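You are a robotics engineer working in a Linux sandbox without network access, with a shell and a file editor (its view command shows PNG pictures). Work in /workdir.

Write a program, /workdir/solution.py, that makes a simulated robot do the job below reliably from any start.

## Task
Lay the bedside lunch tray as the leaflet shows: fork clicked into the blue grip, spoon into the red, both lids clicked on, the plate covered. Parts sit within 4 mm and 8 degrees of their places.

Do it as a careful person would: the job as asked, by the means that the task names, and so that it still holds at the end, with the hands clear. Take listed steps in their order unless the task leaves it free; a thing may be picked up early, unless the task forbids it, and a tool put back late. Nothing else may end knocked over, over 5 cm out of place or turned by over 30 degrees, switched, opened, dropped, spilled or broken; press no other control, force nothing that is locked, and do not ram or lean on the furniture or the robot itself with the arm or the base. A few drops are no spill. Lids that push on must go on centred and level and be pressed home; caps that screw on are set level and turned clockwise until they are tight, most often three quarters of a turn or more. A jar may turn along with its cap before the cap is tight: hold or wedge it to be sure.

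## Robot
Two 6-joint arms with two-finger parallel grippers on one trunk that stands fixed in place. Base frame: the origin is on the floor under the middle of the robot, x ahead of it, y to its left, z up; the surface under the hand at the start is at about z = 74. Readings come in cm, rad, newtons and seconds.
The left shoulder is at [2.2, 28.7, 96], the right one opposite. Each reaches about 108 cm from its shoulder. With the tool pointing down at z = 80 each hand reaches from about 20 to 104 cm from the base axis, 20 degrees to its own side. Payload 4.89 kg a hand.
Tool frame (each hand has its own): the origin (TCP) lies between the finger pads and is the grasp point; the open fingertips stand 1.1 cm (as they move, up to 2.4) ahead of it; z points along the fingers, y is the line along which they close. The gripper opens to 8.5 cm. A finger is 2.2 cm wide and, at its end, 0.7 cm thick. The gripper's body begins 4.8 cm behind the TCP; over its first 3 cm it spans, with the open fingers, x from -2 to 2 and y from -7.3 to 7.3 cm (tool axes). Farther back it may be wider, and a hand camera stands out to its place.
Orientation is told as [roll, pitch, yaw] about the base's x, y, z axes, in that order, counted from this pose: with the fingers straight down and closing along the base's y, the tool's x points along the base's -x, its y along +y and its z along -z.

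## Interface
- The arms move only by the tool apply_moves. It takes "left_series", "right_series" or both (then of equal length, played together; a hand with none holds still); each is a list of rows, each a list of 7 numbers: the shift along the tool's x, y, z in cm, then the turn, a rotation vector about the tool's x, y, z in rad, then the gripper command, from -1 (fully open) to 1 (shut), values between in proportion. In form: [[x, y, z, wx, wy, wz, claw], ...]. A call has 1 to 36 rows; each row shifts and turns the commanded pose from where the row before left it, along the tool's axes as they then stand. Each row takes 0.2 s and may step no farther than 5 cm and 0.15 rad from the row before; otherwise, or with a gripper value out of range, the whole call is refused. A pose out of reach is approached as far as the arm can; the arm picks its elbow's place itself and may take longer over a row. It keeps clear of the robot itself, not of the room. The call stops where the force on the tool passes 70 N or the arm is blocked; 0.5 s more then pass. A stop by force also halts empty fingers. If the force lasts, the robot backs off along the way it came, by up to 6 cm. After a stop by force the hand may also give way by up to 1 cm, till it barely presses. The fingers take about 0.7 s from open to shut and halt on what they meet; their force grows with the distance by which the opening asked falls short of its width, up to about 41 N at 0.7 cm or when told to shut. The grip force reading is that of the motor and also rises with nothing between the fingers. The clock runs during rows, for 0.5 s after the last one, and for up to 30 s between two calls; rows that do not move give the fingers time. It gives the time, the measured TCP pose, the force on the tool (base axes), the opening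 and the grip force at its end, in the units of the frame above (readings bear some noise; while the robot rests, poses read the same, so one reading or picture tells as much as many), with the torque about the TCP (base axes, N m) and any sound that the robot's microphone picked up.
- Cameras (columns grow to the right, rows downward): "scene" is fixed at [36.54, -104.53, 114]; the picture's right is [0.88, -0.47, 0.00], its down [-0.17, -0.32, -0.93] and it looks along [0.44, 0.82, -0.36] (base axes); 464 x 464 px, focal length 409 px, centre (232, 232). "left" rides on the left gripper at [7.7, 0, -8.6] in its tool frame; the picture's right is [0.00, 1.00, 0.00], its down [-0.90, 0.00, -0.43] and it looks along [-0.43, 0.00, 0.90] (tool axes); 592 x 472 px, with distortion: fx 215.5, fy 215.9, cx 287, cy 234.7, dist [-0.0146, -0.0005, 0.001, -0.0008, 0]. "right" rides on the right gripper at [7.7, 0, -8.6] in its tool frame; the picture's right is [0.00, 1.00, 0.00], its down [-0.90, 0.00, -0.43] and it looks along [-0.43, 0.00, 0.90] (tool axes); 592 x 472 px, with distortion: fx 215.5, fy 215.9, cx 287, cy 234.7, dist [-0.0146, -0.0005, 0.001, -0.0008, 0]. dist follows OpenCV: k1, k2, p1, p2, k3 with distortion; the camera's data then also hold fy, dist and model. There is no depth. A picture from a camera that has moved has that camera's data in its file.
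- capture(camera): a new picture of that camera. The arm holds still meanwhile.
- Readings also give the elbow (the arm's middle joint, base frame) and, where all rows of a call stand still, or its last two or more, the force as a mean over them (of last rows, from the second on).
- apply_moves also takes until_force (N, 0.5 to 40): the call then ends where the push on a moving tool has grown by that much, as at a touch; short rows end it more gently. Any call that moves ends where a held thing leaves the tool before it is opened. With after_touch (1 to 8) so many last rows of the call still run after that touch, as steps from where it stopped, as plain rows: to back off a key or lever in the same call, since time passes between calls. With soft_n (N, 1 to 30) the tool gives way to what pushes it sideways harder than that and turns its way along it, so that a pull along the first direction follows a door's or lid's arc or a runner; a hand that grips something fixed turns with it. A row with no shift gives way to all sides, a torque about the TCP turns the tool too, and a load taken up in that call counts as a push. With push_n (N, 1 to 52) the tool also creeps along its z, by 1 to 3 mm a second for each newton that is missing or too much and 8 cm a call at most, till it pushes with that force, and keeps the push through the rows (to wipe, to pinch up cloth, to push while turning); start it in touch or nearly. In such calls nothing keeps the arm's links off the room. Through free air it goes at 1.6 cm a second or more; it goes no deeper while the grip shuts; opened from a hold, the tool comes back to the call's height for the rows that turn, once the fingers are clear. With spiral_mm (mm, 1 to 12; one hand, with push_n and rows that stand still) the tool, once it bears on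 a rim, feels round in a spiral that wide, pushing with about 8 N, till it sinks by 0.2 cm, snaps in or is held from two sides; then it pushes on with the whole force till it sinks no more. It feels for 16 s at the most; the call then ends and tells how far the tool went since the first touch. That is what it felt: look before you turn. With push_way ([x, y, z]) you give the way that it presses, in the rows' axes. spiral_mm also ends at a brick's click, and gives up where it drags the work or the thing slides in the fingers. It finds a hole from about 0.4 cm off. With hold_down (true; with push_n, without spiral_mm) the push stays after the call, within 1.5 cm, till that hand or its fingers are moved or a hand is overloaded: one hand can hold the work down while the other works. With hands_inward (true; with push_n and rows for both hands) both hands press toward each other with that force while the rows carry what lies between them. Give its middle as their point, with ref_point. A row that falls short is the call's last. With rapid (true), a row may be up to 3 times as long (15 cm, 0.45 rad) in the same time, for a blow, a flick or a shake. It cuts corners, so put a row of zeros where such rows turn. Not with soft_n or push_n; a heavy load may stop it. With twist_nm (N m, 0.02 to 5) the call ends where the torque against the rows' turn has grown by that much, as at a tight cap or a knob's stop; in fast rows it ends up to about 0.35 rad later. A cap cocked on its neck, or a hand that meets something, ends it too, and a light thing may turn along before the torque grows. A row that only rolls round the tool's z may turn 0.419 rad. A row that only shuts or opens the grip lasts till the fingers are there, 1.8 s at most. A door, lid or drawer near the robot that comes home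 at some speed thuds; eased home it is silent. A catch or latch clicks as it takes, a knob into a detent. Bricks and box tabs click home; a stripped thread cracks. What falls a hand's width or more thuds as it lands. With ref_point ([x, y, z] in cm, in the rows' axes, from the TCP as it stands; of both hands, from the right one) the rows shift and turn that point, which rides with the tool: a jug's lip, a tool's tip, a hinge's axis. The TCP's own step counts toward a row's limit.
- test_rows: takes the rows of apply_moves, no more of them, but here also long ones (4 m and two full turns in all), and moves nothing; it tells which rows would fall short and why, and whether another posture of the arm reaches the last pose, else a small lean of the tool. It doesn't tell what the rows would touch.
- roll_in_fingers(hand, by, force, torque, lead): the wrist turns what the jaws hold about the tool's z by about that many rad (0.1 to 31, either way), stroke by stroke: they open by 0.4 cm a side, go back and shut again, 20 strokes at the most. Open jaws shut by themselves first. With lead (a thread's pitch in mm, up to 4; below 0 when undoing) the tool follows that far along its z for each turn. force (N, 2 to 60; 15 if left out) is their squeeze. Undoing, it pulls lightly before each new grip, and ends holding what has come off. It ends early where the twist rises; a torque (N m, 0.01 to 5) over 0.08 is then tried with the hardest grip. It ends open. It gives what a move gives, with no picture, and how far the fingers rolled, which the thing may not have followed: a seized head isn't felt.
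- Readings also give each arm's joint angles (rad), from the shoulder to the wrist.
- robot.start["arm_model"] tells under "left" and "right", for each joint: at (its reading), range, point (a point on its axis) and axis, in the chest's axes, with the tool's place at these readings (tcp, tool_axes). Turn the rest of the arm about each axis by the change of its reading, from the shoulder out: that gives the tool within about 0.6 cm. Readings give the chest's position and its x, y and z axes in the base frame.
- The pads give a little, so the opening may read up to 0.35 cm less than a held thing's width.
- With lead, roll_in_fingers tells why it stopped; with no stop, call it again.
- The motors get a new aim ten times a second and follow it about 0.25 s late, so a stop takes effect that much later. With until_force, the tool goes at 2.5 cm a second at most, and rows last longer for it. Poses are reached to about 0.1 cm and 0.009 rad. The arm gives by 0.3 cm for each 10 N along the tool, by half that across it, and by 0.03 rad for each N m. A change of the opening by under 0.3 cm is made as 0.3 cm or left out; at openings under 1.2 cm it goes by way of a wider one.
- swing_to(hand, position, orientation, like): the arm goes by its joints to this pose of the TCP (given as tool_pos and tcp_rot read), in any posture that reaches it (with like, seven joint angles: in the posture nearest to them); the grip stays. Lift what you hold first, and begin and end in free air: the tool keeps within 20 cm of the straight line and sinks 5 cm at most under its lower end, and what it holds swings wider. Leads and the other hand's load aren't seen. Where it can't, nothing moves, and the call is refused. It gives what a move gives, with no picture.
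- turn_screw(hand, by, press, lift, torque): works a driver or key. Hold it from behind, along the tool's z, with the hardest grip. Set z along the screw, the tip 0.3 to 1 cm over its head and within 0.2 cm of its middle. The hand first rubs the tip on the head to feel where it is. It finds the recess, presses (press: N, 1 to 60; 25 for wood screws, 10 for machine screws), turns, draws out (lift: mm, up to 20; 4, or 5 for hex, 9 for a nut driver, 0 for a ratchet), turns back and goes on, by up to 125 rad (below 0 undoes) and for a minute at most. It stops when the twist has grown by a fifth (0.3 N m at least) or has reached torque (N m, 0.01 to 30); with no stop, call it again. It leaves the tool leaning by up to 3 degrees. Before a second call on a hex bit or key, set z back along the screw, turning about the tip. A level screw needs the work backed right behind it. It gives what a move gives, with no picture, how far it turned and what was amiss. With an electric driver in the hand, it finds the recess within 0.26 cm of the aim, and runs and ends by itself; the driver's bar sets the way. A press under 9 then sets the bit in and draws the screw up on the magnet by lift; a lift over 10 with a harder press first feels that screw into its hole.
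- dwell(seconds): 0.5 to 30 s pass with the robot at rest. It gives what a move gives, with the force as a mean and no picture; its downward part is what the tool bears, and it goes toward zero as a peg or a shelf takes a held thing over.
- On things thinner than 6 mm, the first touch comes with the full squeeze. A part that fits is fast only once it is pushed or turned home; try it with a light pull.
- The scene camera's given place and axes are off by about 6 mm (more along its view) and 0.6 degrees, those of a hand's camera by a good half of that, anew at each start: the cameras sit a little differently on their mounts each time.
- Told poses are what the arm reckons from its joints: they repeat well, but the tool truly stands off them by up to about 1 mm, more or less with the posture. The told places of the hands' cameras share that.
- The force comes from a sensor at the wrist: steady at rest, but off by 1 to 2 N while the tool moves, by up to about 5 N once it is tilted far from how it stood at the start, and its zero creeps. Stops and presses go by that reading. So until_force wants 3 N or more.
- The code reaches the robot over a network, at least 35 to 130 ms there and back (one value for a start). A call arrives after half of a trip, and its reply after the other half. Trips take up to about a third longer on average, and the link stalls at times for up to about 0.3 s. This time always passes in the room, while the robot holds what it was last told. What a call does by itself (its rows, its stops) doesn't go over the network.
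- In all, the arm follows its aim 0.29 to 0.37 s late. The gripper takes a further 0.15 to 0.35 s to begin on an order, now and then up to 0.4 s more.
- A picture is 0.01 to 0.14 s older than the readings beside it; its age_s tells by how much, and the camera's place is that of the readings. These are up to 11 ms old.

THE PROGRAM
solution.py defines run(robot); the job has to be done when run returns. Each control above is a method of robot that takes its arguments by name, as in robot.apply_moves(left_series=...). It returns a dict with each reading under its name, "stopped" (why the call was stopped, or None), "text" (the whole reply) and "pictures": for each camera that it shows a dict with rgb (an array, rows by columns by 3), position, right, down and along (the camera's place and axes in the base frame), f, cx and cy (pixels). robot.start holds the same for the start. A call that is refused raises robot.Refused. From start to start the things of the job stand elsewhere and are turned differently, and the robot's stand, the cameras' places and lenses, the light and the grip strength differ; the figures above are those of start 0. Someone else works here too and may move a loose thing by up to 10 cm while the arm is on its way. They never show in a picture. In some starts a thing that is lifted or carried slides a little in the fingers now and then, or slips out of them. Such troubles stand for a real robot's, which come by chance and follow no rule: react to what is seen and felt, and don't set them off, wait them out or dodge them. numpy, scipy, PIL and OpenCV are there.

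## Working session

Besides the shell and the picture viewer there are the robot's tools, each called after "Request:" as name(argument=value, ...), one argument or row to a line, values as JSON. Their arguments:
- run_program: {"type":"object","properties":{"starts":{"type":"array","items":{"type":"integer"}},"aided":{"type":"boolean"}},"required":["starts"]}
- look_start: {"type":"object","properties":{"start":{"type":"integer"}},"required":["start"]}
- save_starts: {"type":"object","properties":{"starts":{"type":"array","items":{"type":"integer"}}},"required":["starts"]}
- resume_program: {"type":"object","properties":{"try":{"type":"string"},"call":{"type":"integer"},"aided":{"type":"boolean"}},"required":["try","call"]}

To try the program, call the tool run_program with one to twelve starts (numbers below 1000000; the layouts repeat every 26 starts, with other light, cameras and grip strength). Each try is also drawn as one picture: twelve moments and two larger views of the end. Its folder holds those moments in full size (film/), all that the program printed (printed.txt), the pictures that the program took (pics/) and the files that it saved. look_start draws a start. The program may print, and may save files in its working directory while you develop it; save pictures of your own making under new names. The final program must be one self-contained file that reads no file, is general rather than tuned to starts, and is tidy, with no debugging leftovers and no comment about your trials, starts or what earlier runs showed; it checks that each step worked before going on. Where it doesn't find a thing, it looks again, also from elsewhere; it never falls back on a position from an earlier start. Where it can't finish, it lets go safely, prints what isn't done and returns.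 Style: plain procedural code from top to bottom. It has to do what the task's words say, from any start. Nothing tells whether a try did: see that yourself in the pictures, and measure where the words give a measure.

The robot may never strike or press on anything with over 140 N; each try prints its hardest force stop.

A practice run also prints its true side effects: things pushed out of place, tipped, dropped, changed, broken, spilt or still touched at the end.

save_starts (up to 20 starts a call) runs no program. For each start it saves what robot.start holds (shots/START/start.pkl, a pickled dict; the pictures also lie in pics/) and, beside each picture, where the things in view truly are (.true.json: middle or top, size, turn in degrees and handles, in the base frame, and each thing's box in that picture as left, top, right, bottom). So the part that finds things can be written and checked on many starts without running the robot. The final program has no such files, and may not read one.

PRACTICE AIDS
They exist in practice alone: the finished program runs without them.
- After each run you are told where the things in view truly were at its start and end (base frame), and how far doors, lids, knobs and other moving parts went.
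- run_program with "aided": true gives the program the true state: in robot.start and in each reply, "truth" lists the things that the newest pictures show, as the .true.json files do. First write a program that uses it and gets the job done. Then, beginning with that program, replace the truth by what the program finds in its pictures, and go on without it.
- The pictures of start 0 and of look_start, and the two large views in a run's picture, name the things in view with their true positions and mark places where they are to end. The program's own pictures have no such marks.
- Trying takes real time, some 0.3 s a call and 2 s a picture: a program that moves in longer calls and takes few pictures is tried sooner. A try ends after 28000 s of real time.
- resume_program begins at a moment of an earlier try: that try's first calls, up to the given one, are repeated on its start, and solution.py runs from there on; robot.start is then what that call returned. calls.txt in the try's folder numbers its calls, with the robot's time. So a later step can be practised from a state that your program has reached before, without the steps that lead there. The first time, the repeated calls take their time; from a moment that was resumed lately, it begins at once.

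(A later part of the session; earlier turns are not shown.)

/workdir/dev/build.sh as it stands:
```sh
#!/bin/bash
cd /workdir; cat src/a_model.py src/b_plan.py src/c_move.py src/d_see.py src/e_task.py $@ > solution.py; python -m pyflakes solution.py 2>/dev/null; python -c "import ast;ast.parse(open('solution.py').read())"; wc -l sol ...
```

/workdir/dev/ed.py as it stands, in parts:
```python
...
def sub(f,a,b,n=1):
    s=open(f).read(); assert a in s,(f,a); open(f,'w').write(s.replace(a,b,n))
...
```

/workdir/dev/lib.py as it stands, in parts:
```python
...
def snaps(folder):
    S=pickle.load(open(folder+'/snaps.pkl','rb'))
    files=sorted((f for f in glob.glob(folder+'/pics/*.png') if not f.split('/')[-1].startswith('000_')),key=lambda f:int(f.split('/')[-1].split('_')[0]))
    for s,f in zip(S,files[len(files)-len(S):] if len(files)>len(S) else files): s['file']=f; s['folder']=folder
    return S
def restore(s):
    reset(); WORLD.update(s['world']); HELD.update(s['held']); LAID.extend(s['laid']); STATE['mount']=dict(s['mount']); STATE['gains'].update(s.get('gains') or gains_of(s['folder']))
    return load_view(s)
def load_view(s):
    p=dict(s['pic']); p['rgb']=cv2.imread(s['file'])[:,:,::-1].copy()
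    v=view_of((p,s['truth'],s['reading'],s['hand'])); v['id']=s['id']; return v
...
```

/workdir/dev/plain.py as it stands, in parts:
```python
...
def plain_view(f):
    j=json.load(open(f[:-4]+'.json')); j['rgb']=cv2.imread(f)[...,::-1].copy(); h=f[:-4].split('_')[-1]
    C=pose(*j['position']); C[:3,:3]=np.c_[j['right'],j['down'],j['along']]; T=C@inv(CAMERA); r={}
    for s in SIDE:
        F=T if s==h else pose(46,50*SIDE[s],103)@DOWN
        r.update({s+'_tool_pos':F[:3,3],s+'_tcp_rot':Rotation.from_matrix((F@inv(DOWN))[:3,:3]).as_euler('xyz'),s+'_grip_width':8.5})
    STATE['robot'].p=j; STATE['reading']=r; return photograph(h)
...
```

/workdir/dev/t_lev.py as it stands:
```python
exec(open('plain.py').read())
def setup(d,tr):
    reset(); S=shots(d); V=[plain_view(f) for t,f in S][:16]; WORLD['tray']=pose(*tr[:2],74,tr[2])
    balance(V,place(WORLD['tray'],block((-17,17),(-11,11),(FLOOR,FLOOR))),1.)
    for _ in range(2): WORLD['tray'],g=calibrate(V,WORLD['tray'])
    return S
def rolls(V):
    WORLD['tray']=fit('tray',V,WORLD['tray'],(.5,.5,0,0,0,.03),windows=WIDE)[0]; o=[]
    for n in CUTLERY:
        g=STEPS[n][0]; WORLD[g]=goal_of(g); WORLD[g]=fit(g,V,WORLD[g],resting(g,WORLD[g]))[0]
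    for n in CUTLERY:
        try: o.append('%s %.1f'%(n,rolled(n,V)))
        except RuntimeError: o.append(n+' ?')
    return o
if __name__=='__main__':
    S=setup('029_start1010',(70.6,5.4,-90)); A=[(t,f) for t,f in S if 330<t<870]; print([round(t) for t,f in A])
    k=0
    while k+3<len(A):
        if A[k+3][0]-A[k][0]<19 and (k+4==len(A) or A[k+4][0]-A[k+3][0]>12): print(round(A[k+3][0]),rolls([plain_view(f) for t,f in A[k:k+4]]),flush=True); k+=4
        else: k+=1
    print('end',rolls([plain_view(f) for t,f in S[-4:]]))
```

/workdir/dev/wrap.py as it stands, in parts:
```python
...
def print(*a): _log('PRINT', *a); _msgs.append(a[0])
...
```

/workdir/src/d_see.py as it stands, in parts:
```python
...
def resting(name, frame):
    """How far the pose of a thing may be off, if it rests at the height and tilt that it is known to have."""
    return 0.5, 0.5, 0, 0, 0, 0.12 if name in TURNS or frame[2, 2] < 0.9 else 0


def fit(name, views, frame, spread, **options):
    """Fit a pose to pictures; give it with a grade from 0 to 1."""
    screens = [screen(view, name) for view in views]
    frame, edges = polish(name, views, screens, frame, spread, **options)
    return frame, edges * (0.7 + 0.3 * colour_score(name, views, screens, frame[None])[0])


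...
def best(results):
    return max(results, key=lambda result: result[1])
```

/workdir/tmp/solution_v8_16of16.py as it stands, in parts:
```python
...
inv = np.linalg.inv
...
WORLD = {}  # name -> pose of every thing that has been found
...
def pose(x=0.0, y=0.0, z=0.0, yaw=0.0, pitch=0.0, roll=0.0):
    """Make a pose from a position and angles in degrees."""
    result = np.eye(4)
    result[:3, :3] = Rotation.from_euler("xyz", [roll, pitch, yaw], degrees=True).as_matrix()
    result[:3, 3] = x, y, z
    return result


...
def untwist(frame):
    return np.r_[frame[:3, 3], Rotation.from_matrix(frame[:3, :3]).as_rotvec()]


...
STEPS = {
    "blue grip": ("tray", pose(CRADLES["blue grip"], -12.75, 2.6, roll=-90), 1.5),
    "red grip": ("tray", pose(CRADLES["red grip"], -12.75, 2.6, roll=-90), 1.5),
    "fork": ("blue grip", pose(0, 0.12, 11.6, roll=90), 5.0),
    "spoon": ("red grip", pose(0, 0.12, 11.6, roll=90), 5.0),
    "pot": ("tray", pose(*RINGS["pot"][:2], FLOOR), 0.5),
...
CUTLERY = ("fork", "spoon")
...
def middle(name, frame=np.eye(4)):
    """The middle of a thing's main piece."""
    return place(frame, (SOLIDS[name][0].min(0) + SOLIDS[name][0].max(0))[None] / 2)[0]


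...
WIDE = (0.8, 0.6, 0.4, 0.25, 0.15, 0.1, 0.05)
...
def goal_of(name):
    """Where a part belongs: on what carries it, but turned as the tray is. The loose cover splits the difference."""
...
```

```bash
cd /workdir; ls; ls dev; wc -l src/*.py solution.py; grep -n "def " src/e_task.py
```

```text
dev
pics
runs
shots
solution.py
src
start0
tmp
ba.py
base0.py
base1.py
build.sh
carve.py
carve2.py
carve3.py
cases.py
colstat.py
e1.py
e2.py
e30.py
e31.py
e32.py
e33.py
e34.py
e35.py
ed.py
ends.py
ends_028.txt
ends_029.txt
fake.py
fit0.py
fit1.py
fitfing.py
geo.py
hook1.py
hook2.py
inj.py
judge.py
layouts.py
lib.py
meas.py
mk_search.py
ortho.py
ortho2.py
plain.py
plantest.py
pr.sh
t_alt.py
t_c1.py
t_c2.py
t_c3.py
t_c4.py
t_c5.py
t_cal.py
t_cal2.py
t_cal3.py
t_cal4.py
t_cal5.py
t_cardv.py
t_cast.py
t_cast2.py
t_cast3.py
t_cf.py
t_col.py
t_cover.py
t_dry.py
t_ends.py
t_err.py
t_find.py
t_flip.py
t_flipfit.py
t_gone.py
t_gr4.py
t_grade.py
t_grade2.py
t_grade3.py
t_insp.py
t_ld.py
t_ld2.py
t_ld3.py
t_ld4.py
t_ld5.py
t_ld6.py
t_ld7.py
t_ldall.py
t_leaf.py
t_lev.py
t_lev2.py
t_lid.py
t_list.py
t_mem.py
t_moved.py
t_moved2.py
t_nat.py
t_near.py
t_nudge.py
t_old.py
t_own.py
t_own2.py
t_pics.py
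t_pl2.py
t_plan1.py
t_prof.py
t_put.py
t_putloc.py
t_rel.py
t_replan.py
t_rest.py
t_rim.py
t_roll.py
t_search.py
t_sh.py
t_sheen.py
t_show.py
t_slide.py
t_sum.py
t_surv.py
t_take.py
t_take.sh
t_tray.py
t_tray2.py
t_x.py
t_yaw.py
t_zoom.py
tw.py
view.py
wrap.py
   229 src/a_model.py
   242 src/b_plan.py
   111 src/c_move.py
   387 src/d_see.py
   702 src/e_task.py
  1671 solution.py
  3342 total
20:def overview(stations=OVERVIEW):
32:def look_at(hand, target, away, stations, count=4):
46:def look_round(target, away, stations=ROUND_ABOUT, count=4):
54:def look_against(frame):
62:def note(name, frame):
72:def postures(name):
79:def calibrate(views, tray):
84:def find_tray(views):
94:def find_set_out(name, views):
104:def survey():
132:def right_way_round(name, views, frame):
149:def loosely(name):
154:def find_fallen(name, views, last):
164:def search(name):
192:def twirls(name):
197:def recheck(name, view):
210:def recheck_load(hand):
230:def on_top(name):
236:def gone(name, view):
244:def watch(view, target):
258:def goal_of(name):
267:def misplaced(name):
278:def inspect():
306:def take(name, goal):
351:def lift(hand):
356:def let_go(hand):
365:def put(hand, goal, depth):
369:    def aim(x, y, z):
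390:def put_back(hand):
400:def stopovers(name, clear_of):
425:def carry(name, goal, depth):
434:def set_aside(name, clear_of=()):
443:def touch_down(hand, end, depth):
452:def drag(name):
471:def make_way(name):
485:def hold_tray(hand, clear_of):
501:def push_till_click(hand, way, most, length):
514:def thread(hand, name):
518:    def aim(x, y, z):
533:def insert(name):
555:def rolled(name, views):
566:def roll_grip(name, turn):
596:def level_cutlery():
611:def press_lid(name):
637:def lay(name, again):
662:def attempt(step, *arguments):
672:def lay_all(tries):
688:def run(robot):
```

```bash
cd /workdir; sed -n 1,80p src/e_task.py; echo ......; sed -n 483,702p src/e_task.py
```

```text
# ----------------------------------------------------------------- looking

LOST, FOUND, SURE = 0.26, 0.33, 0.48  # grades of a fit
LOOSE = ("leaflet", "plate", "cover", "holder", "bowl", "bowl lid", "spout lid", "blue grip", "red grip",
         "pot", "card", "beaker", "cup", "rest", "spoon", "fork")
FOOT = {"card": 0.8, "fork": 1.4, "spoon": 1.4}
OVERVIEW = ((68, 42, 0, 0), (88, 38, 0, -12), (86, 10, 0, -12), (68, 8, 0, 0))
SECOND_LOOK = ((58, 55, -30, -20), (76, 58, 0, -15), (78, 24, 0, -25), (56, 16, 0, -15))
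ROUND_ABOUT = ((0, -25), (-75, -25), (75, -25), (0, 25), (-140, -20), (0, 0), (-35, -35), (35, -35), (0, -45))
WIDE = (0.8, 0.6, 0.4, 0.25, 0.15, 0.1, 0.05)

# Parts whose outline is the same end for end: where a dark mark shows, and the turn that swaps the ends.
BORE = turned((0.1, 10), (0.3, 10), (0.5, 10), (0.9, 10)), pose(z=10, roll=180)
TITLE = np.concatenate([np.linspace((-2.3, 0, z), (2.3, 0, z), 60) for z in (3.7, 3.9, 4.1)]), pose(z=5, pitch=180)
MARKS = {"blue grip": BORE, "red grip": BORE, "card": TITLE}


def overview(stations=OVERVIEW):
    """Photograph the whole table from high above, each hand its own half."""
    views = []
    for hand, side in SIDE.items():
        park(OTHER[hand])
        for x, y, yaw, lean in stations:
            travel(hand, pose(x, y * side, 107, yaw * side, lean) @ DOWN)
            views.append(photograph(hand))
    park("right")
    return views


def look_at(hand, target, away, stations, count=4):
    """Photograph a point from the first few of the stations (yaw, lean) that the hand can take."""
    views = []
    park(OTHER[hand])
    maps = relief(hand)
    for yaw, lean in stations:
        end = viewpoint(target, away, yaw * SIDE[hand], lean)
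        if (len(views) < count and np.isfinite(strain(hand, end[None], opening(hand), maps)[0])
                and route(hand, tool(hand), end, opening(hand), maps) is not None):
            travel(hand, end)
            views.append(photograph(hand))
    return views


def look_round(target, away, stations=ROUND_ABOUT, count=4):
    """Photograph a point from several sides, with the nearer hand."""
    hand = "left" if target[1] > 0 else "right"
    park(OTHER[hand])
    jaws(hand, 8.5)
    return look_at(hand, target, away, stations, count)


def look_against(frame):
    """Photograph the origin of a frame from as near to its z axis as the hand gets."""
    target, side = frame[:3, 3], 1 if frame[1, 3] > 0 else -1
    stations = [(yaw, lean) for yaw in range(-180, 180, 30) for lean in (-45, -30, 30, 45)]
    stations.sort(key=lambda way: -(viewpoint(target, 18, way[0] * side, way[1]) @ CAMERA)[:3, 3] @ frame[:3, 2])
    return look_round(target, 18, stations, 2)


def note(name, frame):
    """Keep a thing's pose; what lies on the tray goes with the tray, and a standing card has its stand."""
    if name == "tray":
        for part in LAID:
            WORLD[part] = frame @ inv(WORLD["tray"]) @ WORLD[part]
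    elif name == "card" and frame[2, 2] > 0.99 and np.abs((inv(WORLD["tray"]) @ frame)[:2, 3] / (20, 14)).max() > 1:
        WORLD["stand"] = frame @ pose(z=-FOOT["card"])
    WORLD[name] = frame


def postures(name):
    """The ways in which a thing can come to rest at the origin."""
    return [pose(yaw=yaw) for yaw in TURNS.get(name, (0,))] + [
        grounded(name, pose(yaw=yaw, roll=roll))
        for roll in FALLS.get(name, ()) for yaw in range(0, 180 if name in MARKS else 360, 12)]


def calibrate(views, tray):
    """Fit the tray and, with it, how the cameras sit on their mounts."""
......


def hold_tray(hand, clear_of):
    """Press the tray onto the table with closed fingertips, out of the other hand's way."""
    maps = relief(hand, extra=clear_of)
    spots = np.array([(u, v, FLOOR + 1.0) for u in range(-16, 17, 2) for v in range(-9, 6, 2)])
    ways = [pose(yaw=yaw * SIDE[hand], pitch=-lean) @ DOWN @ pose(z=-tip_ahead(0))
            for yaw in (-90, -60, -30) for lean in (20, 30, 40)]
    tools = np.array([pose(*tip) @ way for tip in place(WORLD["tray"], spots) for way in ways])
    costs = approach_strain(hand, pose(z=-0.5) @ tools, 0.0, maps)
    costs += 0.1 * norm(tools[:, :2, 3] - tool(OTHER[hand])[:2, 3], axis=1)
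    if not np.isfinite(costs.min()):
        raise RuntimeError("no room to hold the tray")
    end = tools[costs.argmin()]
    touch_down(hand, end, 1.4)
    send(hand, np.zeros((5, 6)), push_n=30, push_way=[float(k) for k in -end[2, :3]], hold_down=True)


def push_till_click(hand, way, most, length):
    """Push in small steps along a direction; tell whether it clicked within that force and length."""
    rest, clicks = np.array(STATE["reading"][hand + "_wrist_force"]), STATE["clicks"]
    row = np.r_[0.12 * way @ tool(hand)[:3, :3], 0, 0, 0]
    for _ in range(int(length / 0.12)):
        send(hand, [row])
        force = (rest - STATE["reading"][hand + "_wrist_force"]) @ way
        if STATE["clicks"] > clicks or force > most:
            break
    send(hand, [-row * force / 6])
    return STATE["clicks"] > clicks


def thread(hand, name):
    """Bring the held cutlery's handle into the mouth of its grip and slide it in till it meets the catch."""
    grip, _, depth = STEPS[name]

    def aim(x, y, z):
        return goal_of(name) @ pose(x, y, z) @ inv(HELD[hand][1])

    travel(hand, aim(0, depth + 1.5, 1.0))
    hold_tray(OTHER[hand], arm_pieces(hand, aim(0, 0, 0)))
    for x, z in NUDGES[:14]:
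        recheck(grip, recheck_load(hand))
        settle(hand, aim(x, depth + 0.6, 1.5 * z))
        move(hand, aim(x, 0.5, 1.5 * z), 0.3, until_force=4)
        if distance(tool(hand), aim(0, 0, 0)) < depth - 1.6:
            return
        move(hand, aim(x, depth + 1.2, 1.5 * z), 0.5)
    raise RuntimeError("the %s does not go into its grip" % name)


def insert(name):
    """Click a piece of cutlery into its grip while the other hand holds the tray."""
    x, y, z = (inv(goal_of(name)) @ WORLD[name])[:3, 3]
    started = np.hypot(x, z) < 0.7 and -1 < y < 3.5 and angle(WORLD[name][:3, 1], goal_of(name)[:3, 1]) < 12
    if not started:
        make_way(name)
    hand, _ = take(name, lambda: WORLD[name] if started else goal_of(name))
    if started:
        hold_tray(OTHER[hand], arm_pieces(hand, tool(hand)))
    else:
        lift(hand)
        thread(hand, name)
    clicked = push_till_click(hand, -goal_of(name)[:3, 1], 28, 6.0)
    let_go(hand)
    move(OTHER[hand], pose(z=2.0) @ backed_off(tool(OTHER[hand])))
    view = photograph(hand)
    recheck(STEPS[name][0], view)
    if not clicked:
        raise RuntimeError("the %s did not click into its grip" % name)
    WORLD[name] = goal_of(name)


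def rolled(name, views):
    """Measure by how many degrees a piece of cutlery is rolled about the axis of its grip."""
    axis = pose(*middle(name))
    ways = [goal_of(name) @ axis @ pose(pitch=turn) @ inv(axis) for turn in range(0, 360, 30)]
    frame, grade = best(fit(name, views, way, (0.1, 0.2, 0, 0, 0.15, 0.02)) for way in ways)
    if grade < FOUND:
        raise RuntimeError("the %s is not seen in its grip" % name)
    WORLD[name] = frame
    return np.degrees(untwist(inv(goal_of(name)) @ frame)[4])


def roll_grip(name, turn):
    """Roll a grip in its cradle, stroke by stroke, and the cutlery with it."""
    strokes = int(abs(turn) / 37) + 1
    axis, width = goal_of(name) @ pose(0, -6.4, 0.12), 3.4
    choices = []
    for hand in SIDE:
        maps = relief(hand, skip=[*CUTLERY, *CRADLES])
        for yaw in (90, -90):
            tools = np.array([axis @ pose(pitch=share * turn / strokes) @ pose(yaw=yaw) @ DOWN
                              @ pose(z=0.6 - tip_ahead(width)) for share in (-0.5, 0, 0.5)])
            choices.append((approach_strain(hand, tools, width, maps).sum(), hand, tools))
    cost, hand, tools = min(choices, key=lambda choice: choice[0])
    if not np.isfinite(cost):
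        raise RuntimeError("no hand can turn the %s" % name)
    park(OTHER[hand])
    jaws(hand, width)
    travel(hand, backed_off(tools[1]))
    settle(hand, pose(z=2.5) @ tools[1])
    move(hand, tools[1], 0.5, until_force=4)
    for _ in range(strokes):
        settle(hand, tools[0])
        jaws(hand, 0.0)
        follow(hand, [tool(hand), *pose(z=0.4) @ tools], 0.5)
        move(hand, pose(z=-0.2) @ tools[2], 0.2, until_force=3)
        jaws(hand, width)
    move(hand, tools[1])
    move(hand, backed_off(tools[1]))
    park(hand)


def level_cutlery():
    """See that fork and spoon lie level and the right way up, and make them if they do not."""
    names = [name for name in CUTLERY if name in LAID]
    for _ in range(10):
        views = look_round(np.mean([goal_of(name)[:3, 3] for name in names], 0), 20)
        rolls = {name: rolled(name, views) for name in names}
        name = max(rolls, key=lambda part: abs(rolls[part]))
        if abs(rolls[name]) < 4:
            return
        for hand in SIDE:
            park(hand)
        roll_grip(name, -rolls[name])
    raise RuntimeError("the cutlery does not lie level")


def press_lid(name):
    """Press a lid home with a fingertip on either side of its knob or spout."""
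    height, drop = LIDS[name]
    width = 3.4
    turns = (0, 180) if name == "spout lid" else range(0, 360, 15)
    tools = np.array([WORLD[name] @ pose(z=height + 0.4, yaw=90 + yaw) for yaw in turns])
    tools = tools @ DOWN @ pose(z=-tip_ahead(width))
    for hand in sorted(SIDE, key=lambda side: distance(tool(side), WORLD[name])):
        costs = approach_strain(hand, tools, width, relief(hand, skip=[name]))
        if np.isfinite(costs.min()):
            break
        park(hand)
    else:
        raise RuntimeError("the %s cannot be reached" % name)
    end = tools[costs.argmin()]
    park(OTHER[hand])
    jaws(hand, width)
    travel(hand, pose(z=4.0) @ end)
    settle(hand, end)
    clicked = push_till_click(hand, np.array([0, 0, -1.0]), 52, 3.6)
    move(hand, backed_off(end), 1.0)
    if not clicked:
        raise RuntimeError("the %s did not click on" % name)
    WORLD[name] = WORLD[name] @ pose(z=-drop)


def lay(name, again):
    """Do one step of the leaflet; on a later attempt, first see where things have got to."""
    for hand in list(HELD):
        put_back(hand)
    if name in WORLD and on_top(name) and not set_aside(on_top(name)):
        raise RuntimeError("the %s cannot be taken off" % on_top(name))
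    if again or name not in WORLD:
        search(name)
    if again:
        inspect()
    if STEPS[name][0] not in LAID + ["tray"]:
        raise RuntimeError("the %s has left its place" % STEPS[name][0])
    for hand in SIDE:
        park(hand)
    if name in CUTLERY:
        return insert(name)
    if misplaced(name) > 1 or name in LIDS and again > 2:
        make_way(name)
        carry(name, lambda: goal_of(name), STEPS[name][2])
        if misplaced(name) > 0.8:
            raise RuntimeError("the %s is not quite in its place" % name)
    if name in LIDS:
        press_lid(name)


def attempt(step, *arguments):
    """Run a step and tell whether it worked."""
    try:
        step(*arguments)
    except (RuntimeError, ValueError, LookupError) as problem:
        print("%.0f s: %s" % (STATE["reading"]["t"], problem))
        return False
    return True


def lay_all(tries):
    """Work through the steps that are still to do, each as soon as what it rests on is laid."""
    while True:
        due = [name for name, (base, _, _) in STEPS.items()
               if name not in LAID and base in LAID + ["tray"] and tries[name] < 8]
        if not due:
            return
        tries[due[0]] += 1
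        if attempt(lay, due[0], tries[due[0]] - 1):
            LAID.append(due[0])
            if due[0] in ("spoon", "beaker"):
                attempt(inspect)
            if due[0] == "spoon" and not attempt(level_cutlery):
                attempt(level_cutlery)


def run(robot):
    begin(robot)
    if attempt(survey) or attempt(survey):
        tries = dict.fromkeys(STEPS, 0)
        for _ in range(3):
            lay_all(tries)
            for hand in list(HELD):
                attempt(put_back, hand)
            laid = len(LAID)
            if attempt(inspect) and len(LAID) == laid:
                break
    for hand in SIDE:
        attempt(park, hand)
    left_over = [name for name in STEPS if name not in LAID or misplaced(name) > 1]
    print("not done: " + ", ".join(left_over) if left_over else "the tray is laid")
```

```bash
cd /workdir; cat dev/t_lev2.py; echo; cat dev/plain.py; echo; cat dev/ends.py; cat dev/ed.py
```

```text
exec(open('t_lev.py').read().split("if __name__")[0])
SP=(0.1,0.2,0,0,0.15,0.02); FR=(0.15,0.2,0.1,0.01,0.15,0.02)
def ways(n,step): a=pose(*middle(n)); return [goal_of(n)@a@pose(pitch=t)@inv(a) for t in range(0,360,step)]
def A(n,V): return best(fit(n,V,w,SP) for w in ways(n,30))
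def B(n,V): return best(fit(n,V,w,FR) for w in ways(n,10))
def C(n,V):
    f,g=best(fit(n,V,w,FR) for w in ways(n,30)); sc=[screen(v,n) for v in V]
    return best([(f,g),fit(n,V,hunt(n,V,sc,f,(0.15,0.2,0.1,0.01,0.25,0.02)),FR)])
def D(n,V):
    f,g=best(fit(n,V,w,FR) for w in ways(n,30)); a=pose(*middle(n))
    return best(fit(n,V,f@a@pose(x,pitch=t)@inv(a),FR) for t in range(-18,19,6) for x in (-.15,0,.15))
def show(tag,V):
    o=[]
    for n in CUTLERY:
        R=[(np.degrees(untwist(inv(goal_of(n))@f)[4]),g) for f,g in (fit(n,V,w,SP) for w in ways(n,6))]
        for k in (5,2,1):
            up,dn=best(r for r in R[::k] if abs(r[0])<90),best(r for r in R[::k] if abs(r[0])>=90); o.append('%3.0f(%.2f %+.2f)'%(*up,up[1]-dn[1]))
        o.append('|')
    print(tag,*o,flush=True)
if sys.argv[1]=='a':
    S=setup('029_start1010',(70.6,5.4,-90)); at=lambda t:[plain_view(f) for u,f in S if t-17.9<u<t+.6][-4:]
    V=at(361); WORLD['tray']=fit('tray',V,WORLD['tray'],(.5,.5,0,0,0,.03),windows=WIDE)[0]
    for n in CUTLERY: g=STEPS[n][0]; WORLD[g]=goal_of(g); WORLD[g]=fit(g,V,WORLD[g],resting(g,WORLD[g]))[0]; WORLD[n]=goal_of(n)
    for t in (383,435,487,537,587,639,690,741,792,845): show(t,at(t))
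else:
    for d in sorted(glob.glob('../runs/027_*')+glob.glob('../runs/030_*')):
        L=[s for s in snaps(d) if 'level_cutlery' in s['tag']]
        for k in range(0,min(len(L)-3,8 if '155' not in d else 16),4): restore(L[k+3]); show(d[-4:],[load_view(s) for s in L[k:k+4]])

"""views of a try that ran without logging"""
exec(open('lib.py').read())
import json
def pics(d): return sorted((f for f in glob.glob('../runs/'+d+'/pics/*.png') if not f.split('/')[-1].startswith('000_')),key=lambda f:int(f.split('/')[-1].split('_')[0]))
def shots(d):
    t=[float(l.split()[1]) for l in open('../runs/'+d+'/calls.txt') if 'capture' in l]; P=pics(d); return list(zip(t,P[len(P)-len(t):]))
def plain_view(f):
    j=json.load(open(f[:-4]+'.json')); j['rgb']=cv2.imread(f)[...,::-1].copy(); h=f[:-4].split('_')[-1]
    C=pose(*j['position']); C[:3,:3]=np.c_[j['right'],j['down'],j['along']]; T=C@inv(CAMERA); r={}
    for s in SIDE:
        F=T if s==h else pose(46,50*SIDE[s],103)@DOWN
        r.update({s+'_tool_pos':F[:3,3],s+'_tcp_rot':Rotation.from_matrix((F@inv(DOWN))[:3,:3]).as_euler('xyz'),s+'_grip_width':8.5})
    STATE['robot'].p=j; STATE['reading']=r; return photograph(h)
def sheet(d,a,b,cols=4,w=320):
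    I=[]
    for t,f in shots(d):
        if a<=t<=b: im=cv2.resize(cv2.imread(f)[:400],(w,w*400//592),interpolation=cv2.INTER_AREA); cv2.putText(im,'%.0f %s'%(t,f[:-4].split('_')[-1][0]),(3,14),0,.5,(0,255,255),1); I.append(im)
    I+=[I[0]*0]*(-len(I)%cols); cv2.imwrite('../tmp/a.png',np.vstack([np.hstack(I[k:k+cols]) for k in range(0,len(I),cols)]))

"""end-state check from the true end positions that run_program reports (x y z yaw per thing)"""
import sys, numpy as np
N='tray plate bowl holder pot cup cover beaker card blue red fork spoon bowllid spoutlid'.split()
UV=dict(plate=(-10.5,-4),bowl=(14.6,-8),holder=(12.5,7.8),pot=(1.2,9.8),cup=(-6.2,9.8),card=(-14.5,10),blue=(1.8,-8.05),red=(6.6,-8.05),fork=(1.8,-1.15),spoon=(6.6,-1.45))
UV.update(cover=UV['plate'],bowllid=UV['bowl'],beaker=UV['holder'],spoutlid=UV['holder'])
Z=dict(plate=76.3,bowl=77.1,holder=77.2,pot=76.9,cup=76.2,card=77.2,cover=79.9,beaker=79.7,bowllid=80.2,spoutlid=85.0,blue=76.6,red=76.6,fork=76.75,spoon=76.5)
PER=dict(plate=(360,0),holder=(180,0),card=(180,0),blue=(180,0),red=(180,0),fork=(360,180),spoon=(360,180),spoutlid=(360,0))
for line in open(sys.argv[1]):
    s,rest=line.split(':'); T=dict(zip(N,(np.array(p.split(),float) for p in rest.split(';')))); assert len(T)==15
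    x,y,_,a=T['tray']; c,n=np.cos(np.radians(a)),np.sin(np.radians(a)); e={};t={};z={}
    for k in UV:
        d=T[k][:2]-(x,y); e[k]=10*np.hypot(c*d[0]+n*d[1]-UV[k][0],-n*d[0]+c*d[1]-UV[k][1]); z[k]=10*abs(T[k][2]-Z[k])
        if k in PER: p,o=PER[k]; t[k]=abs((T[k][3]-a-o+p/2)%p-p/2)
    w=lambda d:'%s %.1f'%max(d.items(),key=lambda i:i[1])
    print(s,'OK ' if max(e.values())<4 and max(t.values())<8 and max(z.values())<1.1 else 'BAD','worst mm:',w(e),'| deg:',w(t),'| height mm:',w(z))
A,B,C,D,E=['/workdir/src/%s.py'%n for n in('a_model','b_plan','c_move','d_see','e_task')]
def sub(f,a,b,n=1):
    s=open(f).read(); assert a in s,(f,a); open(f,'w').write(s.replace(a,b,n))
def between(f,a,b,new):
    s=open(f).read(); i=s.index(a); j=s.index(b,i+1) if b else len(s); open(f,'w').write(s[:i]+new+s[j:])
```

```bash
cd /workdir; sed -n 1,387p src/d_see.py | grep -n "def " ; sed -n '/^def match/,/^def hunt/p' src/d_see.py; cat dev/t_lev.py; sed -n '/^def recheck(/,/^def recheck_load/p' src/e_task.py; sed -n '/^def inspect/,/^def take/p' src/e_task.py
```

```text
4:def chain(*corners):
8:def mirrored(z, *half):
14:def around(radius, z, x=0.0, y=0.0):
85:def photograph(hand):
108:def camera_of(view):
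112:def project(view, points, camera=None):
124:def lookup(image, pixels):
130:def screen(view, name):
149:def sample(lines, spacing):
160:def spacing_for(name, count):
164:def outline(name, frame, view):
176:def balance(views, points, strength):
186:def tint(view, colour, pixels):
196:def colour_score(name, views, screens, frames):
210:def likeness(name, views, screens, frames, slack, rough=False):
236:def scan(name, views, screens, frames, radius, step, count):
253:def centred(name, frame):
258:def hunt(name, views, screens, frame, spread, pivot=None):
269:def match(name, view, hidden, frame, model, window, ridge):
310:def polish(name, views, screens, frame, spread, pivot=None, mount_spread=(0,) * 6, windows=(0.35, 0.2, 0.1, 0.05)):
321:    def changed(values):
325:    def misfit(values):
355:def resting(name, frame):
360:def fit(name, views, frame, spread, **options):
367:def plausibility(name, frame, maps):
375:def find(name, views, frames, radius, step, spread=None, count=5):
386:def best(results):
def match(name, view, hidden, frame, model, window, ridge):
    """Find the picture's edge (or bright ridge) nearest to each model point, across its line.

    An edge counts for little unless the thing's colour shows beside it, beyond a strip of sheen.
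    Gives the visible points, the pixels found, weights, and the normals there, shorter where the thing is near.
    """
    points = place(frame, model)
    pixels, ahead = project(view, points)
    free = lookup(hidden, pixels) < points[0, :, 2]
    points, pixels, along = points[0, free], pixels[free], (ahead - pixels)[free]
    along /= norm(along, axis=1, keepdims=True) + 1e-12
    across = along[:, ::-1] * [1, -1]
    camera = camera_of(view)
    scale = view["focal"][0] / ((points - camera[:3, 3]) @ camera[:3, 2])
    stretch = np.maximum(scale / 10, 1) if ridge else np.ones(len(points))
    steps = np.arange(-24, 25) * 0.5
    offsets = steps * stretch[:, None]
    grid = (pixels[:, None, None] + offsets[..., None, None] * across[:, None, None]
            + np.arange(-2, 3)[:, None] * along[:, None, None]).astype(np.float32)
    if len(points) == 0:
        return model[0, free], pixels, scale, across
    profile = cv2.remap(view["tone"], grid.reshape(len(points), -1, 2), None, cv2.INTER_LINEAR)
    profile = profile.reshape(len(points), len(steps), 5, 3).mean(2)
    if ridge:
        strength = -12 * gaussian_filter1d(np.log(profile[..., 0] + 10), 2.6, order=2, mode="nearest")
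    else:
        strength = 2 * norm(gaussian_filter1d(profile, 1.5, 1, order=1, mode="nearest"), axis=2)
        strength /= profile[:, 16:33, :1].mean(1) + 40
    left, middle, right = strength[:, :-2], strength[:, 1:-1], strength[:, 2:]
    peaks = (middle > left) & (middle >= right) & (lookup(hidden, grid[:, 1:-1, 2]) < points[:, 2:])
    spots = offsets[:, 1:-1] + 0.25 * stretch[:, None] * (left - right) / np.minimum(left - 2 * middle + right, -1e-9)
    weights = peaks * np.maximum(middle, 0) ** 2 / (middle ** 2 + (1.5 * view["noise"] + 0.012) ** 2)
    own = np.max([tint(view, colour, grid[:, 1:-1, 2]) for colour in SPOTS[name]], 0)
    weights *= 0.25 + 0.75 * maximum_filter1d(own, 1 + 2 * max(5, round(0.8 * scale.mean())))
    reach = np.maximum(window * scale, 1.0)[:, None]
    best = np.arange(len(points)), np.argmax(weights * np.abs(middle) ** 0.3 * np.exp(-0.5 * (spots / reach) ** 2), 1)
    weights = weights[best] * (np.abs(spots[best]) < 3 * reach[:, 0])
    found = pixels + np.where(weights > 0, spots[best], 0)[:, None] * across
    return model[0, free], found, weights, across / np.maximum(0.07 * scale, 1)[:, None]


def polish(name, views, screens, frame, spread, pivot=None, mount_spread=(0,) * 6, windows=(0.35, 0.2, 0.1, 0.05)):
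    """Fit a pose to the edges; give it with the share of its visible edges that were found.

    spread says how far it may be off (shift, turn) along the pivot's axes; mount_spread
    says the same of the cameras, whose mounts are then fitted too.
    """
    pivot = centred(name, frame) if pivot is None else pivot
    spread = np.r_[spread, mount_spread, mount_spread].astype(float)
    free = np.flatnonzero(spread)
    mounts, change = dict(STATE["mount"]), np.zeros(18)

    def changed(values):
        return (pivot @ twist(values[:6]) @ inv(pivot) @ frame,
                {hand: mounts[hand] @ twist(values[6 + 6 * k:12 + 6 * k]) for k, hand in enumerate(SIDE)})

    def misfit(values):
        trial, trial_mounts = changed(values)
        return np.concatenate([
            ((project(view, place(trial, points), view["camera"] @ trial_mounts[view["hand"]]) - found) * across).sum(1)
            for view, (points, found, _, across) in matches])

    for window in windows:
        current, STATE["mount"] = changed(change)
        matches = []
        for view, hidden in zip(views, screens):
            model = sample(outline(name, current, view), spacing_for(name, 140 if name == "tray" else 50))
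            matches.append((view, match(name, view, hidden, current, model, window, False)))
            if name == "tray":
                matches.append((view, match(name, view, hidden, current, sample(RIDGES, 0.6), window, True)))
        weights = np.concatenate([found[2] for _, found in matches])
        for _ in range(3):
            errors = misfit(change)
            slopes = np.stack([misfit(change + 1e-4 * np.eye(18)[k]) - errors for k in free], 1) / 1e-4
            trust = weights / (1 + (errors / (0.5 + 6 * window)) ** 2)
            change[free] -= np.linalg.solve((slopes.T * trust) @ slopes + np.diag(spread[free] ** -2),
                                            (slopes.T * trust) @ errors + change[free] / spread[free] ** 2)
    current, STATE["mount"] = changed(change)
    return current, (weights * np.exp(-0.5 * misfit(change) ** 2)).sum() / (len(weights) + 10)


TURNS = {"tray": range(0, 360, 4), "leaflet": range(-110, -69, 4), "fork": range(0, 360, 6), "spoon": range(0, 360, 6),
         "rest": range(0, 360, 10), "card": range(-180, 0, 10), "plate": range(0, 360, 20), "holder": range(0, 180, 10),
         "spout lid": range(0, 360, 15)}


def resting(name, frame):
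    """How far the pose of a thing may be off, if it rests at the height and tilt that it is known to have."""
    return 0.5, 0.5, 0, 0, 0, 0.12 if name in TURNS or frame[2, 2] < 0.9 else 0


def fit(name, views, frame, spread, **options):
    """Fit a pose to pictures; give it with a grade from 0 to 1."""
    screens = [screen(view, name) for view in views]
    frame, edges = polish(name, views, screens, frame, spread, **options)
    return frame, edges * (0.7 + 0.3 * colour_score(name, views, screens, frame[None])[0])


def plausibility(name, frame, maps):
    """Less than 1 for a pose in which a thing would stand on its head, float or stick in something else."""
    points = place(frame, np.concatenate(SOLIDS[name]))
    buried = (headroom(maps[:1], points[:, None]) < -0.6).mean()
    floating = headroom(maps[2:3], points[None])[0, 0] > 0.5
    return (1 - 0.6 * min(buried, 0.5)) * (1 - 0.3 * floating) * (1 - 0.08 * (frame[2, 2] < -0.5))


def find(name, views, frames, radius, step, spread=None, count=5):
    """Search round the given poses; give the best pose and a grade from 0 to 1."""
    screens = [screen(view, name) for view in views]
    results = []
    for rough in scan(name, views, screens, frames, radius, step, count):
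        freedom = spread or resting(name, rough)
        results.append(fit(name, views, hunt(name, views, screens, rough, freedom), freedom))
    maps = terrain(solids([name]))
    return max(results, key=lambda result: result[1] * plausibility(name, result[0], maps), default=(frames[0], 0.0))


def best(results):
    return max(results, key=lambda result: result[1])
exec(open('plain.py').read())
def setup(d,tr):
    reset(); S=shots(d); V=[plain_view(f) for t,f in S][:16]; WORLD['tray']=pose(*tr[:2],74,tr[2])
    balance(V,place(WORLD['tray'],block((-17,17),(-11,11),(FLOOR,FLOOR))),1.)
    for _ in range(2): WORLD['tray'],g=calibrate(V,WORLD['tray'])
    return S
def rolls(V):
    WORLD['tray']=fit('tray',V,WORLD['tray'],(.5,.5,0,0,0,.03),windows=WIDE)[0]; o=[]
    for n in CUTLERY:
        g=STEPS[n][0]; WORLD[g]=goal_of(g); WORLD[g]=fit(g,V,WORLD[g],resting(g,WORLD[g]))[0]
    for n in CUTLERY:
        try: o.append('%s %.1f'%(n,rolled(n,V)))
        except RuntimeError: o.append(n+' ?')
    return o
if __name__=='__main__':
    S=setup('029_start1010',(70.6,5.4,-90)); A=[(t,f) for t,f in S if 330<t<870]; print([round(t) for t,f in A])
    k=0
    while k+3<len(A):
        if A[k+3][0]-A[k][0]<19 and (k+4==len(A) or A[k+4][0]-A[k+3][0]>12): print(round(A[k+3][0]),rolls([plain_view(f) for t,f in A[k:k+4]]),flush=True); k+=4
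        else: k+=1
    print('end',rolls([plain_view(f) for t,f in S[-4:]]))
def recheck(name, view):
    """Correct a resting part's pose from a close picture; give how far it was off, in cm."""
    before = WORLD[name]
    frame, grade = fit(name, [view], before, resting(name, before))
    other, other_grade = find(name, [view], [before @ pose(yaw=yaw) for yaw in twirls(name)], 2.5, 0.3)
    if other_grade > 1.05 * grade:
        frame, grade = other, other_grade
    if grade < (LOST if apart(before, frame) < 0.4 else FOUND):
        raise RuntimeError("the %s is not where it was" % name)
    note(name, frame)
    return apart(before, frame)


def recheck_load(hand):
def inspect():
    """Measure the tray again, and strike from the list what no longer sits in its place and can be laid anew."""
    views = look_round(WORLD["tray"][:3, 3], 27)
    tray, grade = fit("tray", views, WORLD["tray"], (0.5, 0.5, 0, 0, 0, 0.03), windows=WIDE)
    if grade < SURE:
        note("tray", find_tray(overview()))
        views = look_round(WORLD["tray"][:3, 3], 27)
        tray, grade = fit("tray", views, WORLD["tray"], (1, 1, 0, 0, 0, 0.05), windows=WIDE)
    note("tray", tray)
    for name in [name for name in LAID if name not in ("plate", "bowl", "beaker") or not on_top(name)]:
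        frame, grade = fit(name, views, WORLD[name], resting(name, WORLD[name]))
        tipped, tipped_grade = fit(name, views, WORLD[name], loosely(name))
        if tipped_grade > 1.15 * grade and not on_top(name):
            frame, grade = tipped, tipped_grade
        if grade > FOUND:
            WORLD[name] = frame
        fast = {name, on_top(name), on_top(on_top(name))} & set(LAID) & {*CUTLERY, *LIDS}
        if not fast and (misplaced(name) > 1 or grade < FOUND and not on_top(name)):
            LAID[:] = [part for part in LAID if part not in (name, on_top(name))]


# ---------------------------------------------------------------- handling

NUDGES = np.array([(0, 0), (0, 0), (0.1, 0), (-0.1, 0), (0, 0.14), (0, -0.14), (0.2, 0), (-0.2, 0),
                   (0.1, 0.14), (-0.1, -0.14), (0.1, -0.14), (-0.1, 0.14), (0, 0.28), (0, -0.28),
                   (0.25, 0.25), (-0.25, -0.25), (0.25, -0.25), (-0.25, 0.25)])


def take(name, goal):
```

```bash
cd /workdir/dev; cat > t_lev3.py <<'EOF'
exec(open('t_lev.py').read().split("if __name__")[0])
import time
SP=(0.1,0.2,0,0,0.15,0.02); FR=(0.15,0.2,0.1,0.01,0.15,0.02)
def spun(n,f,turns): a=pose(*middle(n)); return [f@a@pose(pitch=t)@inv(a) for t in turns]
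def roll(n,f): return np.degrees(untwist(inv(goal_of(n))@f)[4])
def show(tag,V):
    o=[]
    for n in CUTLERY:
        t0=time.time()
        R=[fit(n,V,w,SP) for w in spun(n,goal_of(n),range(0,360,15))]
        f,g=best(R); oth=max(gg for ff,gg in R if abs((roll(n,ff)-roll(n,f)+180)%360-180)>90)
        f2,g2=best(fit(n,V,w,FR) for w in spun(n,f,range(-24,25,6)))
        o.append('%4.0f(%.2f %+.2f) -> %4.0f(%.2f) dz %+.2f %.0fs |'%(roll(n,f),g,g-oth,roll(n,f2),g2,(inv(goal_of(n))@f2)[2,3],time.time()-t0))
    print(tag,*o,flush=True)
if sys.argv[1]=='a':
    S=setup('029_start1010',(70.6,5.4,-90)); at=lambda t:[plain_view(f) for u,f in S if t-17.9<u<t+.6][-4:]
    V=at(361); WORLD['tray']=fit('tray',V,WORLD['tray'],(.5,.5,0,0,0,.03),windows=WIDE)[0]
    for n in CUTLERY: g=STEPS[n][0]; WORLD[g]=goal_of(g); WORLD[g]=fit(g,V,WORLD[g],resting(g,WORLD[g]))[0]; WORLD[n]=goal_of(n)
    for t in (383,435,487,537,587,639,690,741,792,845): show(t,at(t))
else:
    for d in sorted(glob.glob('../runs/027_*')+glob.glob('../runs/030_*')):
        L=[s for s in snaps(d) if 'level_cutlery' in s['tag']]
        for k in range(0,min(len(L)-3,8 if '155' not in d else 16),4): restore(L[k+3]); show(d[-4:],[load_view(s) for s in L[k:k+4]])
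EOF
(OMP_NUM_THREADS=1 python t_lev3.py a > ../tmp/l3a.txt 2>&1 &) ; OMP_NUM_THREADS=1 python t_lev3.py b > ../tmp/l3b.txt 2>&1; cat ../tmp/l3a.txt ../tmp/l3b.txt
```

```text
383    8(0.63 +0.09) ->    8(0.64) dz +0.01 2s |    2(0.70 +0.20) ->    2(0.70) dz +0.01 1s |
435    3(0.58 +0.05) ->   -0(0.67) dz +0.02 2s |    3(0.70 +0.12) ->    3(0.71) dz -0.02 1s |
487  -13(0.66 +0.11) ->  -14(0.68) dz -0.00 2s |    3(0.70 +0.16) ->    3(0.72) dz -0.01 2s |
537    9(0.57 +0.05) ->    3(0.68) dz +0.04 2s |    3(0.71 +0.15) ->    3(0.72) dz -0.00 2s |
587  -13(0.66 +0.02) ->  -14(0.67) dz -0.01 2s |    1(0.70 +0.09) ->    3(0.72) dz -0.01 2s |
639   11(0.53 +0.03) ->    3(0.66) dz +0.06 2s |    3(0.71 +0.18) ->    3(0.72) dz +0.01 2s |
690  -13(0.68 +0.05) ->  -14(0.69) dz +0.01 2s |    2(0.71 +0.15) ->    3(0.74) dz +0.01 2s |
741    6(0.62 +0.10) ->    4(0.69) dz +0.06 2s |    2(0.71 +0.17) ->    3(0.73) dz +0.02 2s |
792  -13(0.70 +0.06) ->  -14(0.71) dz +0.00 2s |    2(0.72 +0.15) ->    4(0.73) dz -0.00 2s |
845   -2(0.65 +0.14) ->   -1(0.68) dz +0.04 2s |    3(0.71 +0.13) ->    3(0.72) dz -0.03 2s |
t148   -3(0.75 +0.13) ->   -3(0.75) dz +0.03 2s |   -5(0.75 +0.20) ->   -4(0.77) dz +0.04 2s |
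t149   -0(0.70 +0.15) ->    0(0.70) dz +0.05 2s |   -7(0.73 +0.18) ->   -7(0.74) dz +0.05 2s |
t149    1(0.68 +0.13) ->    0(0.70) dz +0.07 2s |    3(0.71 +0.22) ->    1(0.74) dz +0.10 2s |
t150   -0(0.68 +0.15) ->    0(0.69) dz +0.06 2s |   -3(0.69 +0.18) ->   -3(0.69) dz +0.04 2s |
t151   -1(0.69 +0.15) ->   -2(0.74) dz +0.11 2s |   -2(0.72 +0.19) ->   -1(0.75) dz +0.09 2s |
t152    2(0.62 +0.11) ->    3(0.63) dz +0.00 2s |    0(0.67 +0.18) ->    1(0.68) dz +0.04 2s |
t153    0(0.66 +0.14) ->    2(0.67) dz +0.06 2s |   -4(0.67 +0.18) ->   -3(0.69) dz +0.08 2s |
t153    0(0.65 +0.13) ->    1(0.67) dz +0.08 2s |    0(0.67 +0.21) ->   -3(0.69) dz +0.09 2s |
t154   -1(0.67 +0.09) ->    0(0.71) dz +0.11 2s |   -1(0.74 +0.19) ->   -4(0.75) dz +0.07 2s |
t155    7(0.70 +0.10) ->    7(0.71) dz +0.03 2s |   -5(0.72 +0.19) ->   -5(0.73) dz +0.05 2s |
t155    7(0.70 +0.09) ->    7(0.71) dz +0.02 2s |   -6(0.72 +0.21) ->   -5(0.73) dz +0.04 2s |
t155    6(0.70 +0.09) ->    7(0.70) dz +0.04 2s |   -6(0.71 +0.19) ->   -5(0.72) dz +0.05 2s |
t155    5(0.68 +0.08) ->    6(0.69) dz +0.06 2s |   -1(0.71 +0.19) ->   -5(0.73) dz +0.06 2s |
1001   -1(0.70 +0.12) ->   -2(0.71) dz +0.05 2s |   -8(0.73 +0.18) ->   -8(0.73) dz +0.01 2s |
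1001   -2(0.70 +0.13) ->   -2(0.71) dz +0.05 2s |    2(0.72 +0.16) ->    1(0.72) dz +0.05 2s |
1009    0(0.68 +0.14) ->   -0(0.69) dz +0.05 2s |    4(0.70 +0.14) ->    5(0.71) dz +0.06 2s |
1010    1(0.69 +0.12) ->    1(0.70) dz -0.01 2s |    0(0.72 +0.14) ->    2(0.72) dz -0.04 2s |
1013    0(0.65 +0.09) ->    1(0.67) dz +0.09 2s |   -5(0.69 +0.17) ->   -5(0.71) dz +0.07 2s |
1013    1(0.65 +0.09) ->    1(0.68) dz +0.09 2s |    5(0.68 +0.16) ->    2(0.70) dz +0.09 2s |
1015    3(0.66 +0.09) ->    3(0.67) dz +0.04 2s |   -4(0.68 +0.15) ->   -3(0.68) dz +0.03 2s |
```

```bash
cd /workdir/dev; python - <<'EOF'
exec(open('ed.py').read())
sub(E,'''    axis = pose(*middle(name))
    ways = [goal_of(name) @ axis @ pose(pitch=turn) @ inv(axis) for turn in range(0, 360, 30)]
    frame, grade = best(fit(name, views, way, (0.1, 0.2, 0, 0, 0.15, 0.02)) for way in ways)
''','''    axis, frame = pose(*middle(name)), goal_of(name)
    for turns, spread in ((range(0, 360, 15), (0.1, 0.2, 0, 0, 0.15, 0.02)),
                          (range(-24, 25, 6), (0.15, 0.2, 0.1, 0.01, 0.15, 0.02))):
        ways = [frame @ axis @ pose(pitch=turn) @ inv(axis) for turn in turns]
        frame, grade = best(fit(name, views, way, spread) for way in ways)
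''')
EOF
./build.sh; cd ..; wc -l solution.py; sed -n '/^def rolled/,/^def roll_grip/p' solution.py; cd dev; OMP_NUM_THREADS=1 python t_lev.py; grep -n "cutlery\|roll" ../runs/027_start155/printed.txt | head -30
```

```text
1673 solution.py
1673 solution.py
def rolled(name, views):
    """Measure by how many degrees a piece of cutlery is rolled about the axis of its grip."""
    axis, frame = pose(*middle(name)), goal_of(name)
    for turns, spread in ((range(0, 360, 15), (0.1, 0.2, 0, 0, 0.15, 0.02)),
                          (range(-24, 25, 6), (0.15, 0.2, 0.1, 0.01, 0.15, 0.02))):
        ways = [frame @ axis @ pose(pitch=turn) @ inv(axis) for turn in turns]
        frame, grade = best(fit(name, views, way, spread) for way in ways)
    if grade < FOUND:
        raise RuntimeError("the %s is not seen in its grip" % name)
    WORLD[name] = frame
    return np.degrees(untwist(inv(goal_of(name)) @ frame)[4])


def roll_grip(name, turn):
[334, 344, 348, 353, 361, 367, 370, 376, 383, 419, 422, 428, 435, 470, 474, 479, 487, 520, 524, 529, 537, 571, 574, 580, 587, 623, 626, 632, 639, 674, 678, 683, 690, 724, 728, 733, 741, 776, 779, 785, 792, 828, 832, 838, 845, 856, 861, 865, 869]
383 ['fork 8.1', 'spoon 1.7']
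435 ['fork 0.4', 'spoon 2.8']
487 ['fork -14.1', 'spoon 3.1']
537 ['fork 3.0', 'spoon 3.3']
587 ['fork -14.3', 'spoon 2.8']
639 ['fork 3.3', 'spoon 2.8']
690 ['fork -14.0', 'spoon 3.1']
741 ['fork 4.7', 'spoon 3.5']
792 ['fork -13.7', 'spoon 3.6']
869 ['fork -2.1', 'spoon 5.3']
end ['fork -0.9', 'spoon 3.5']
```

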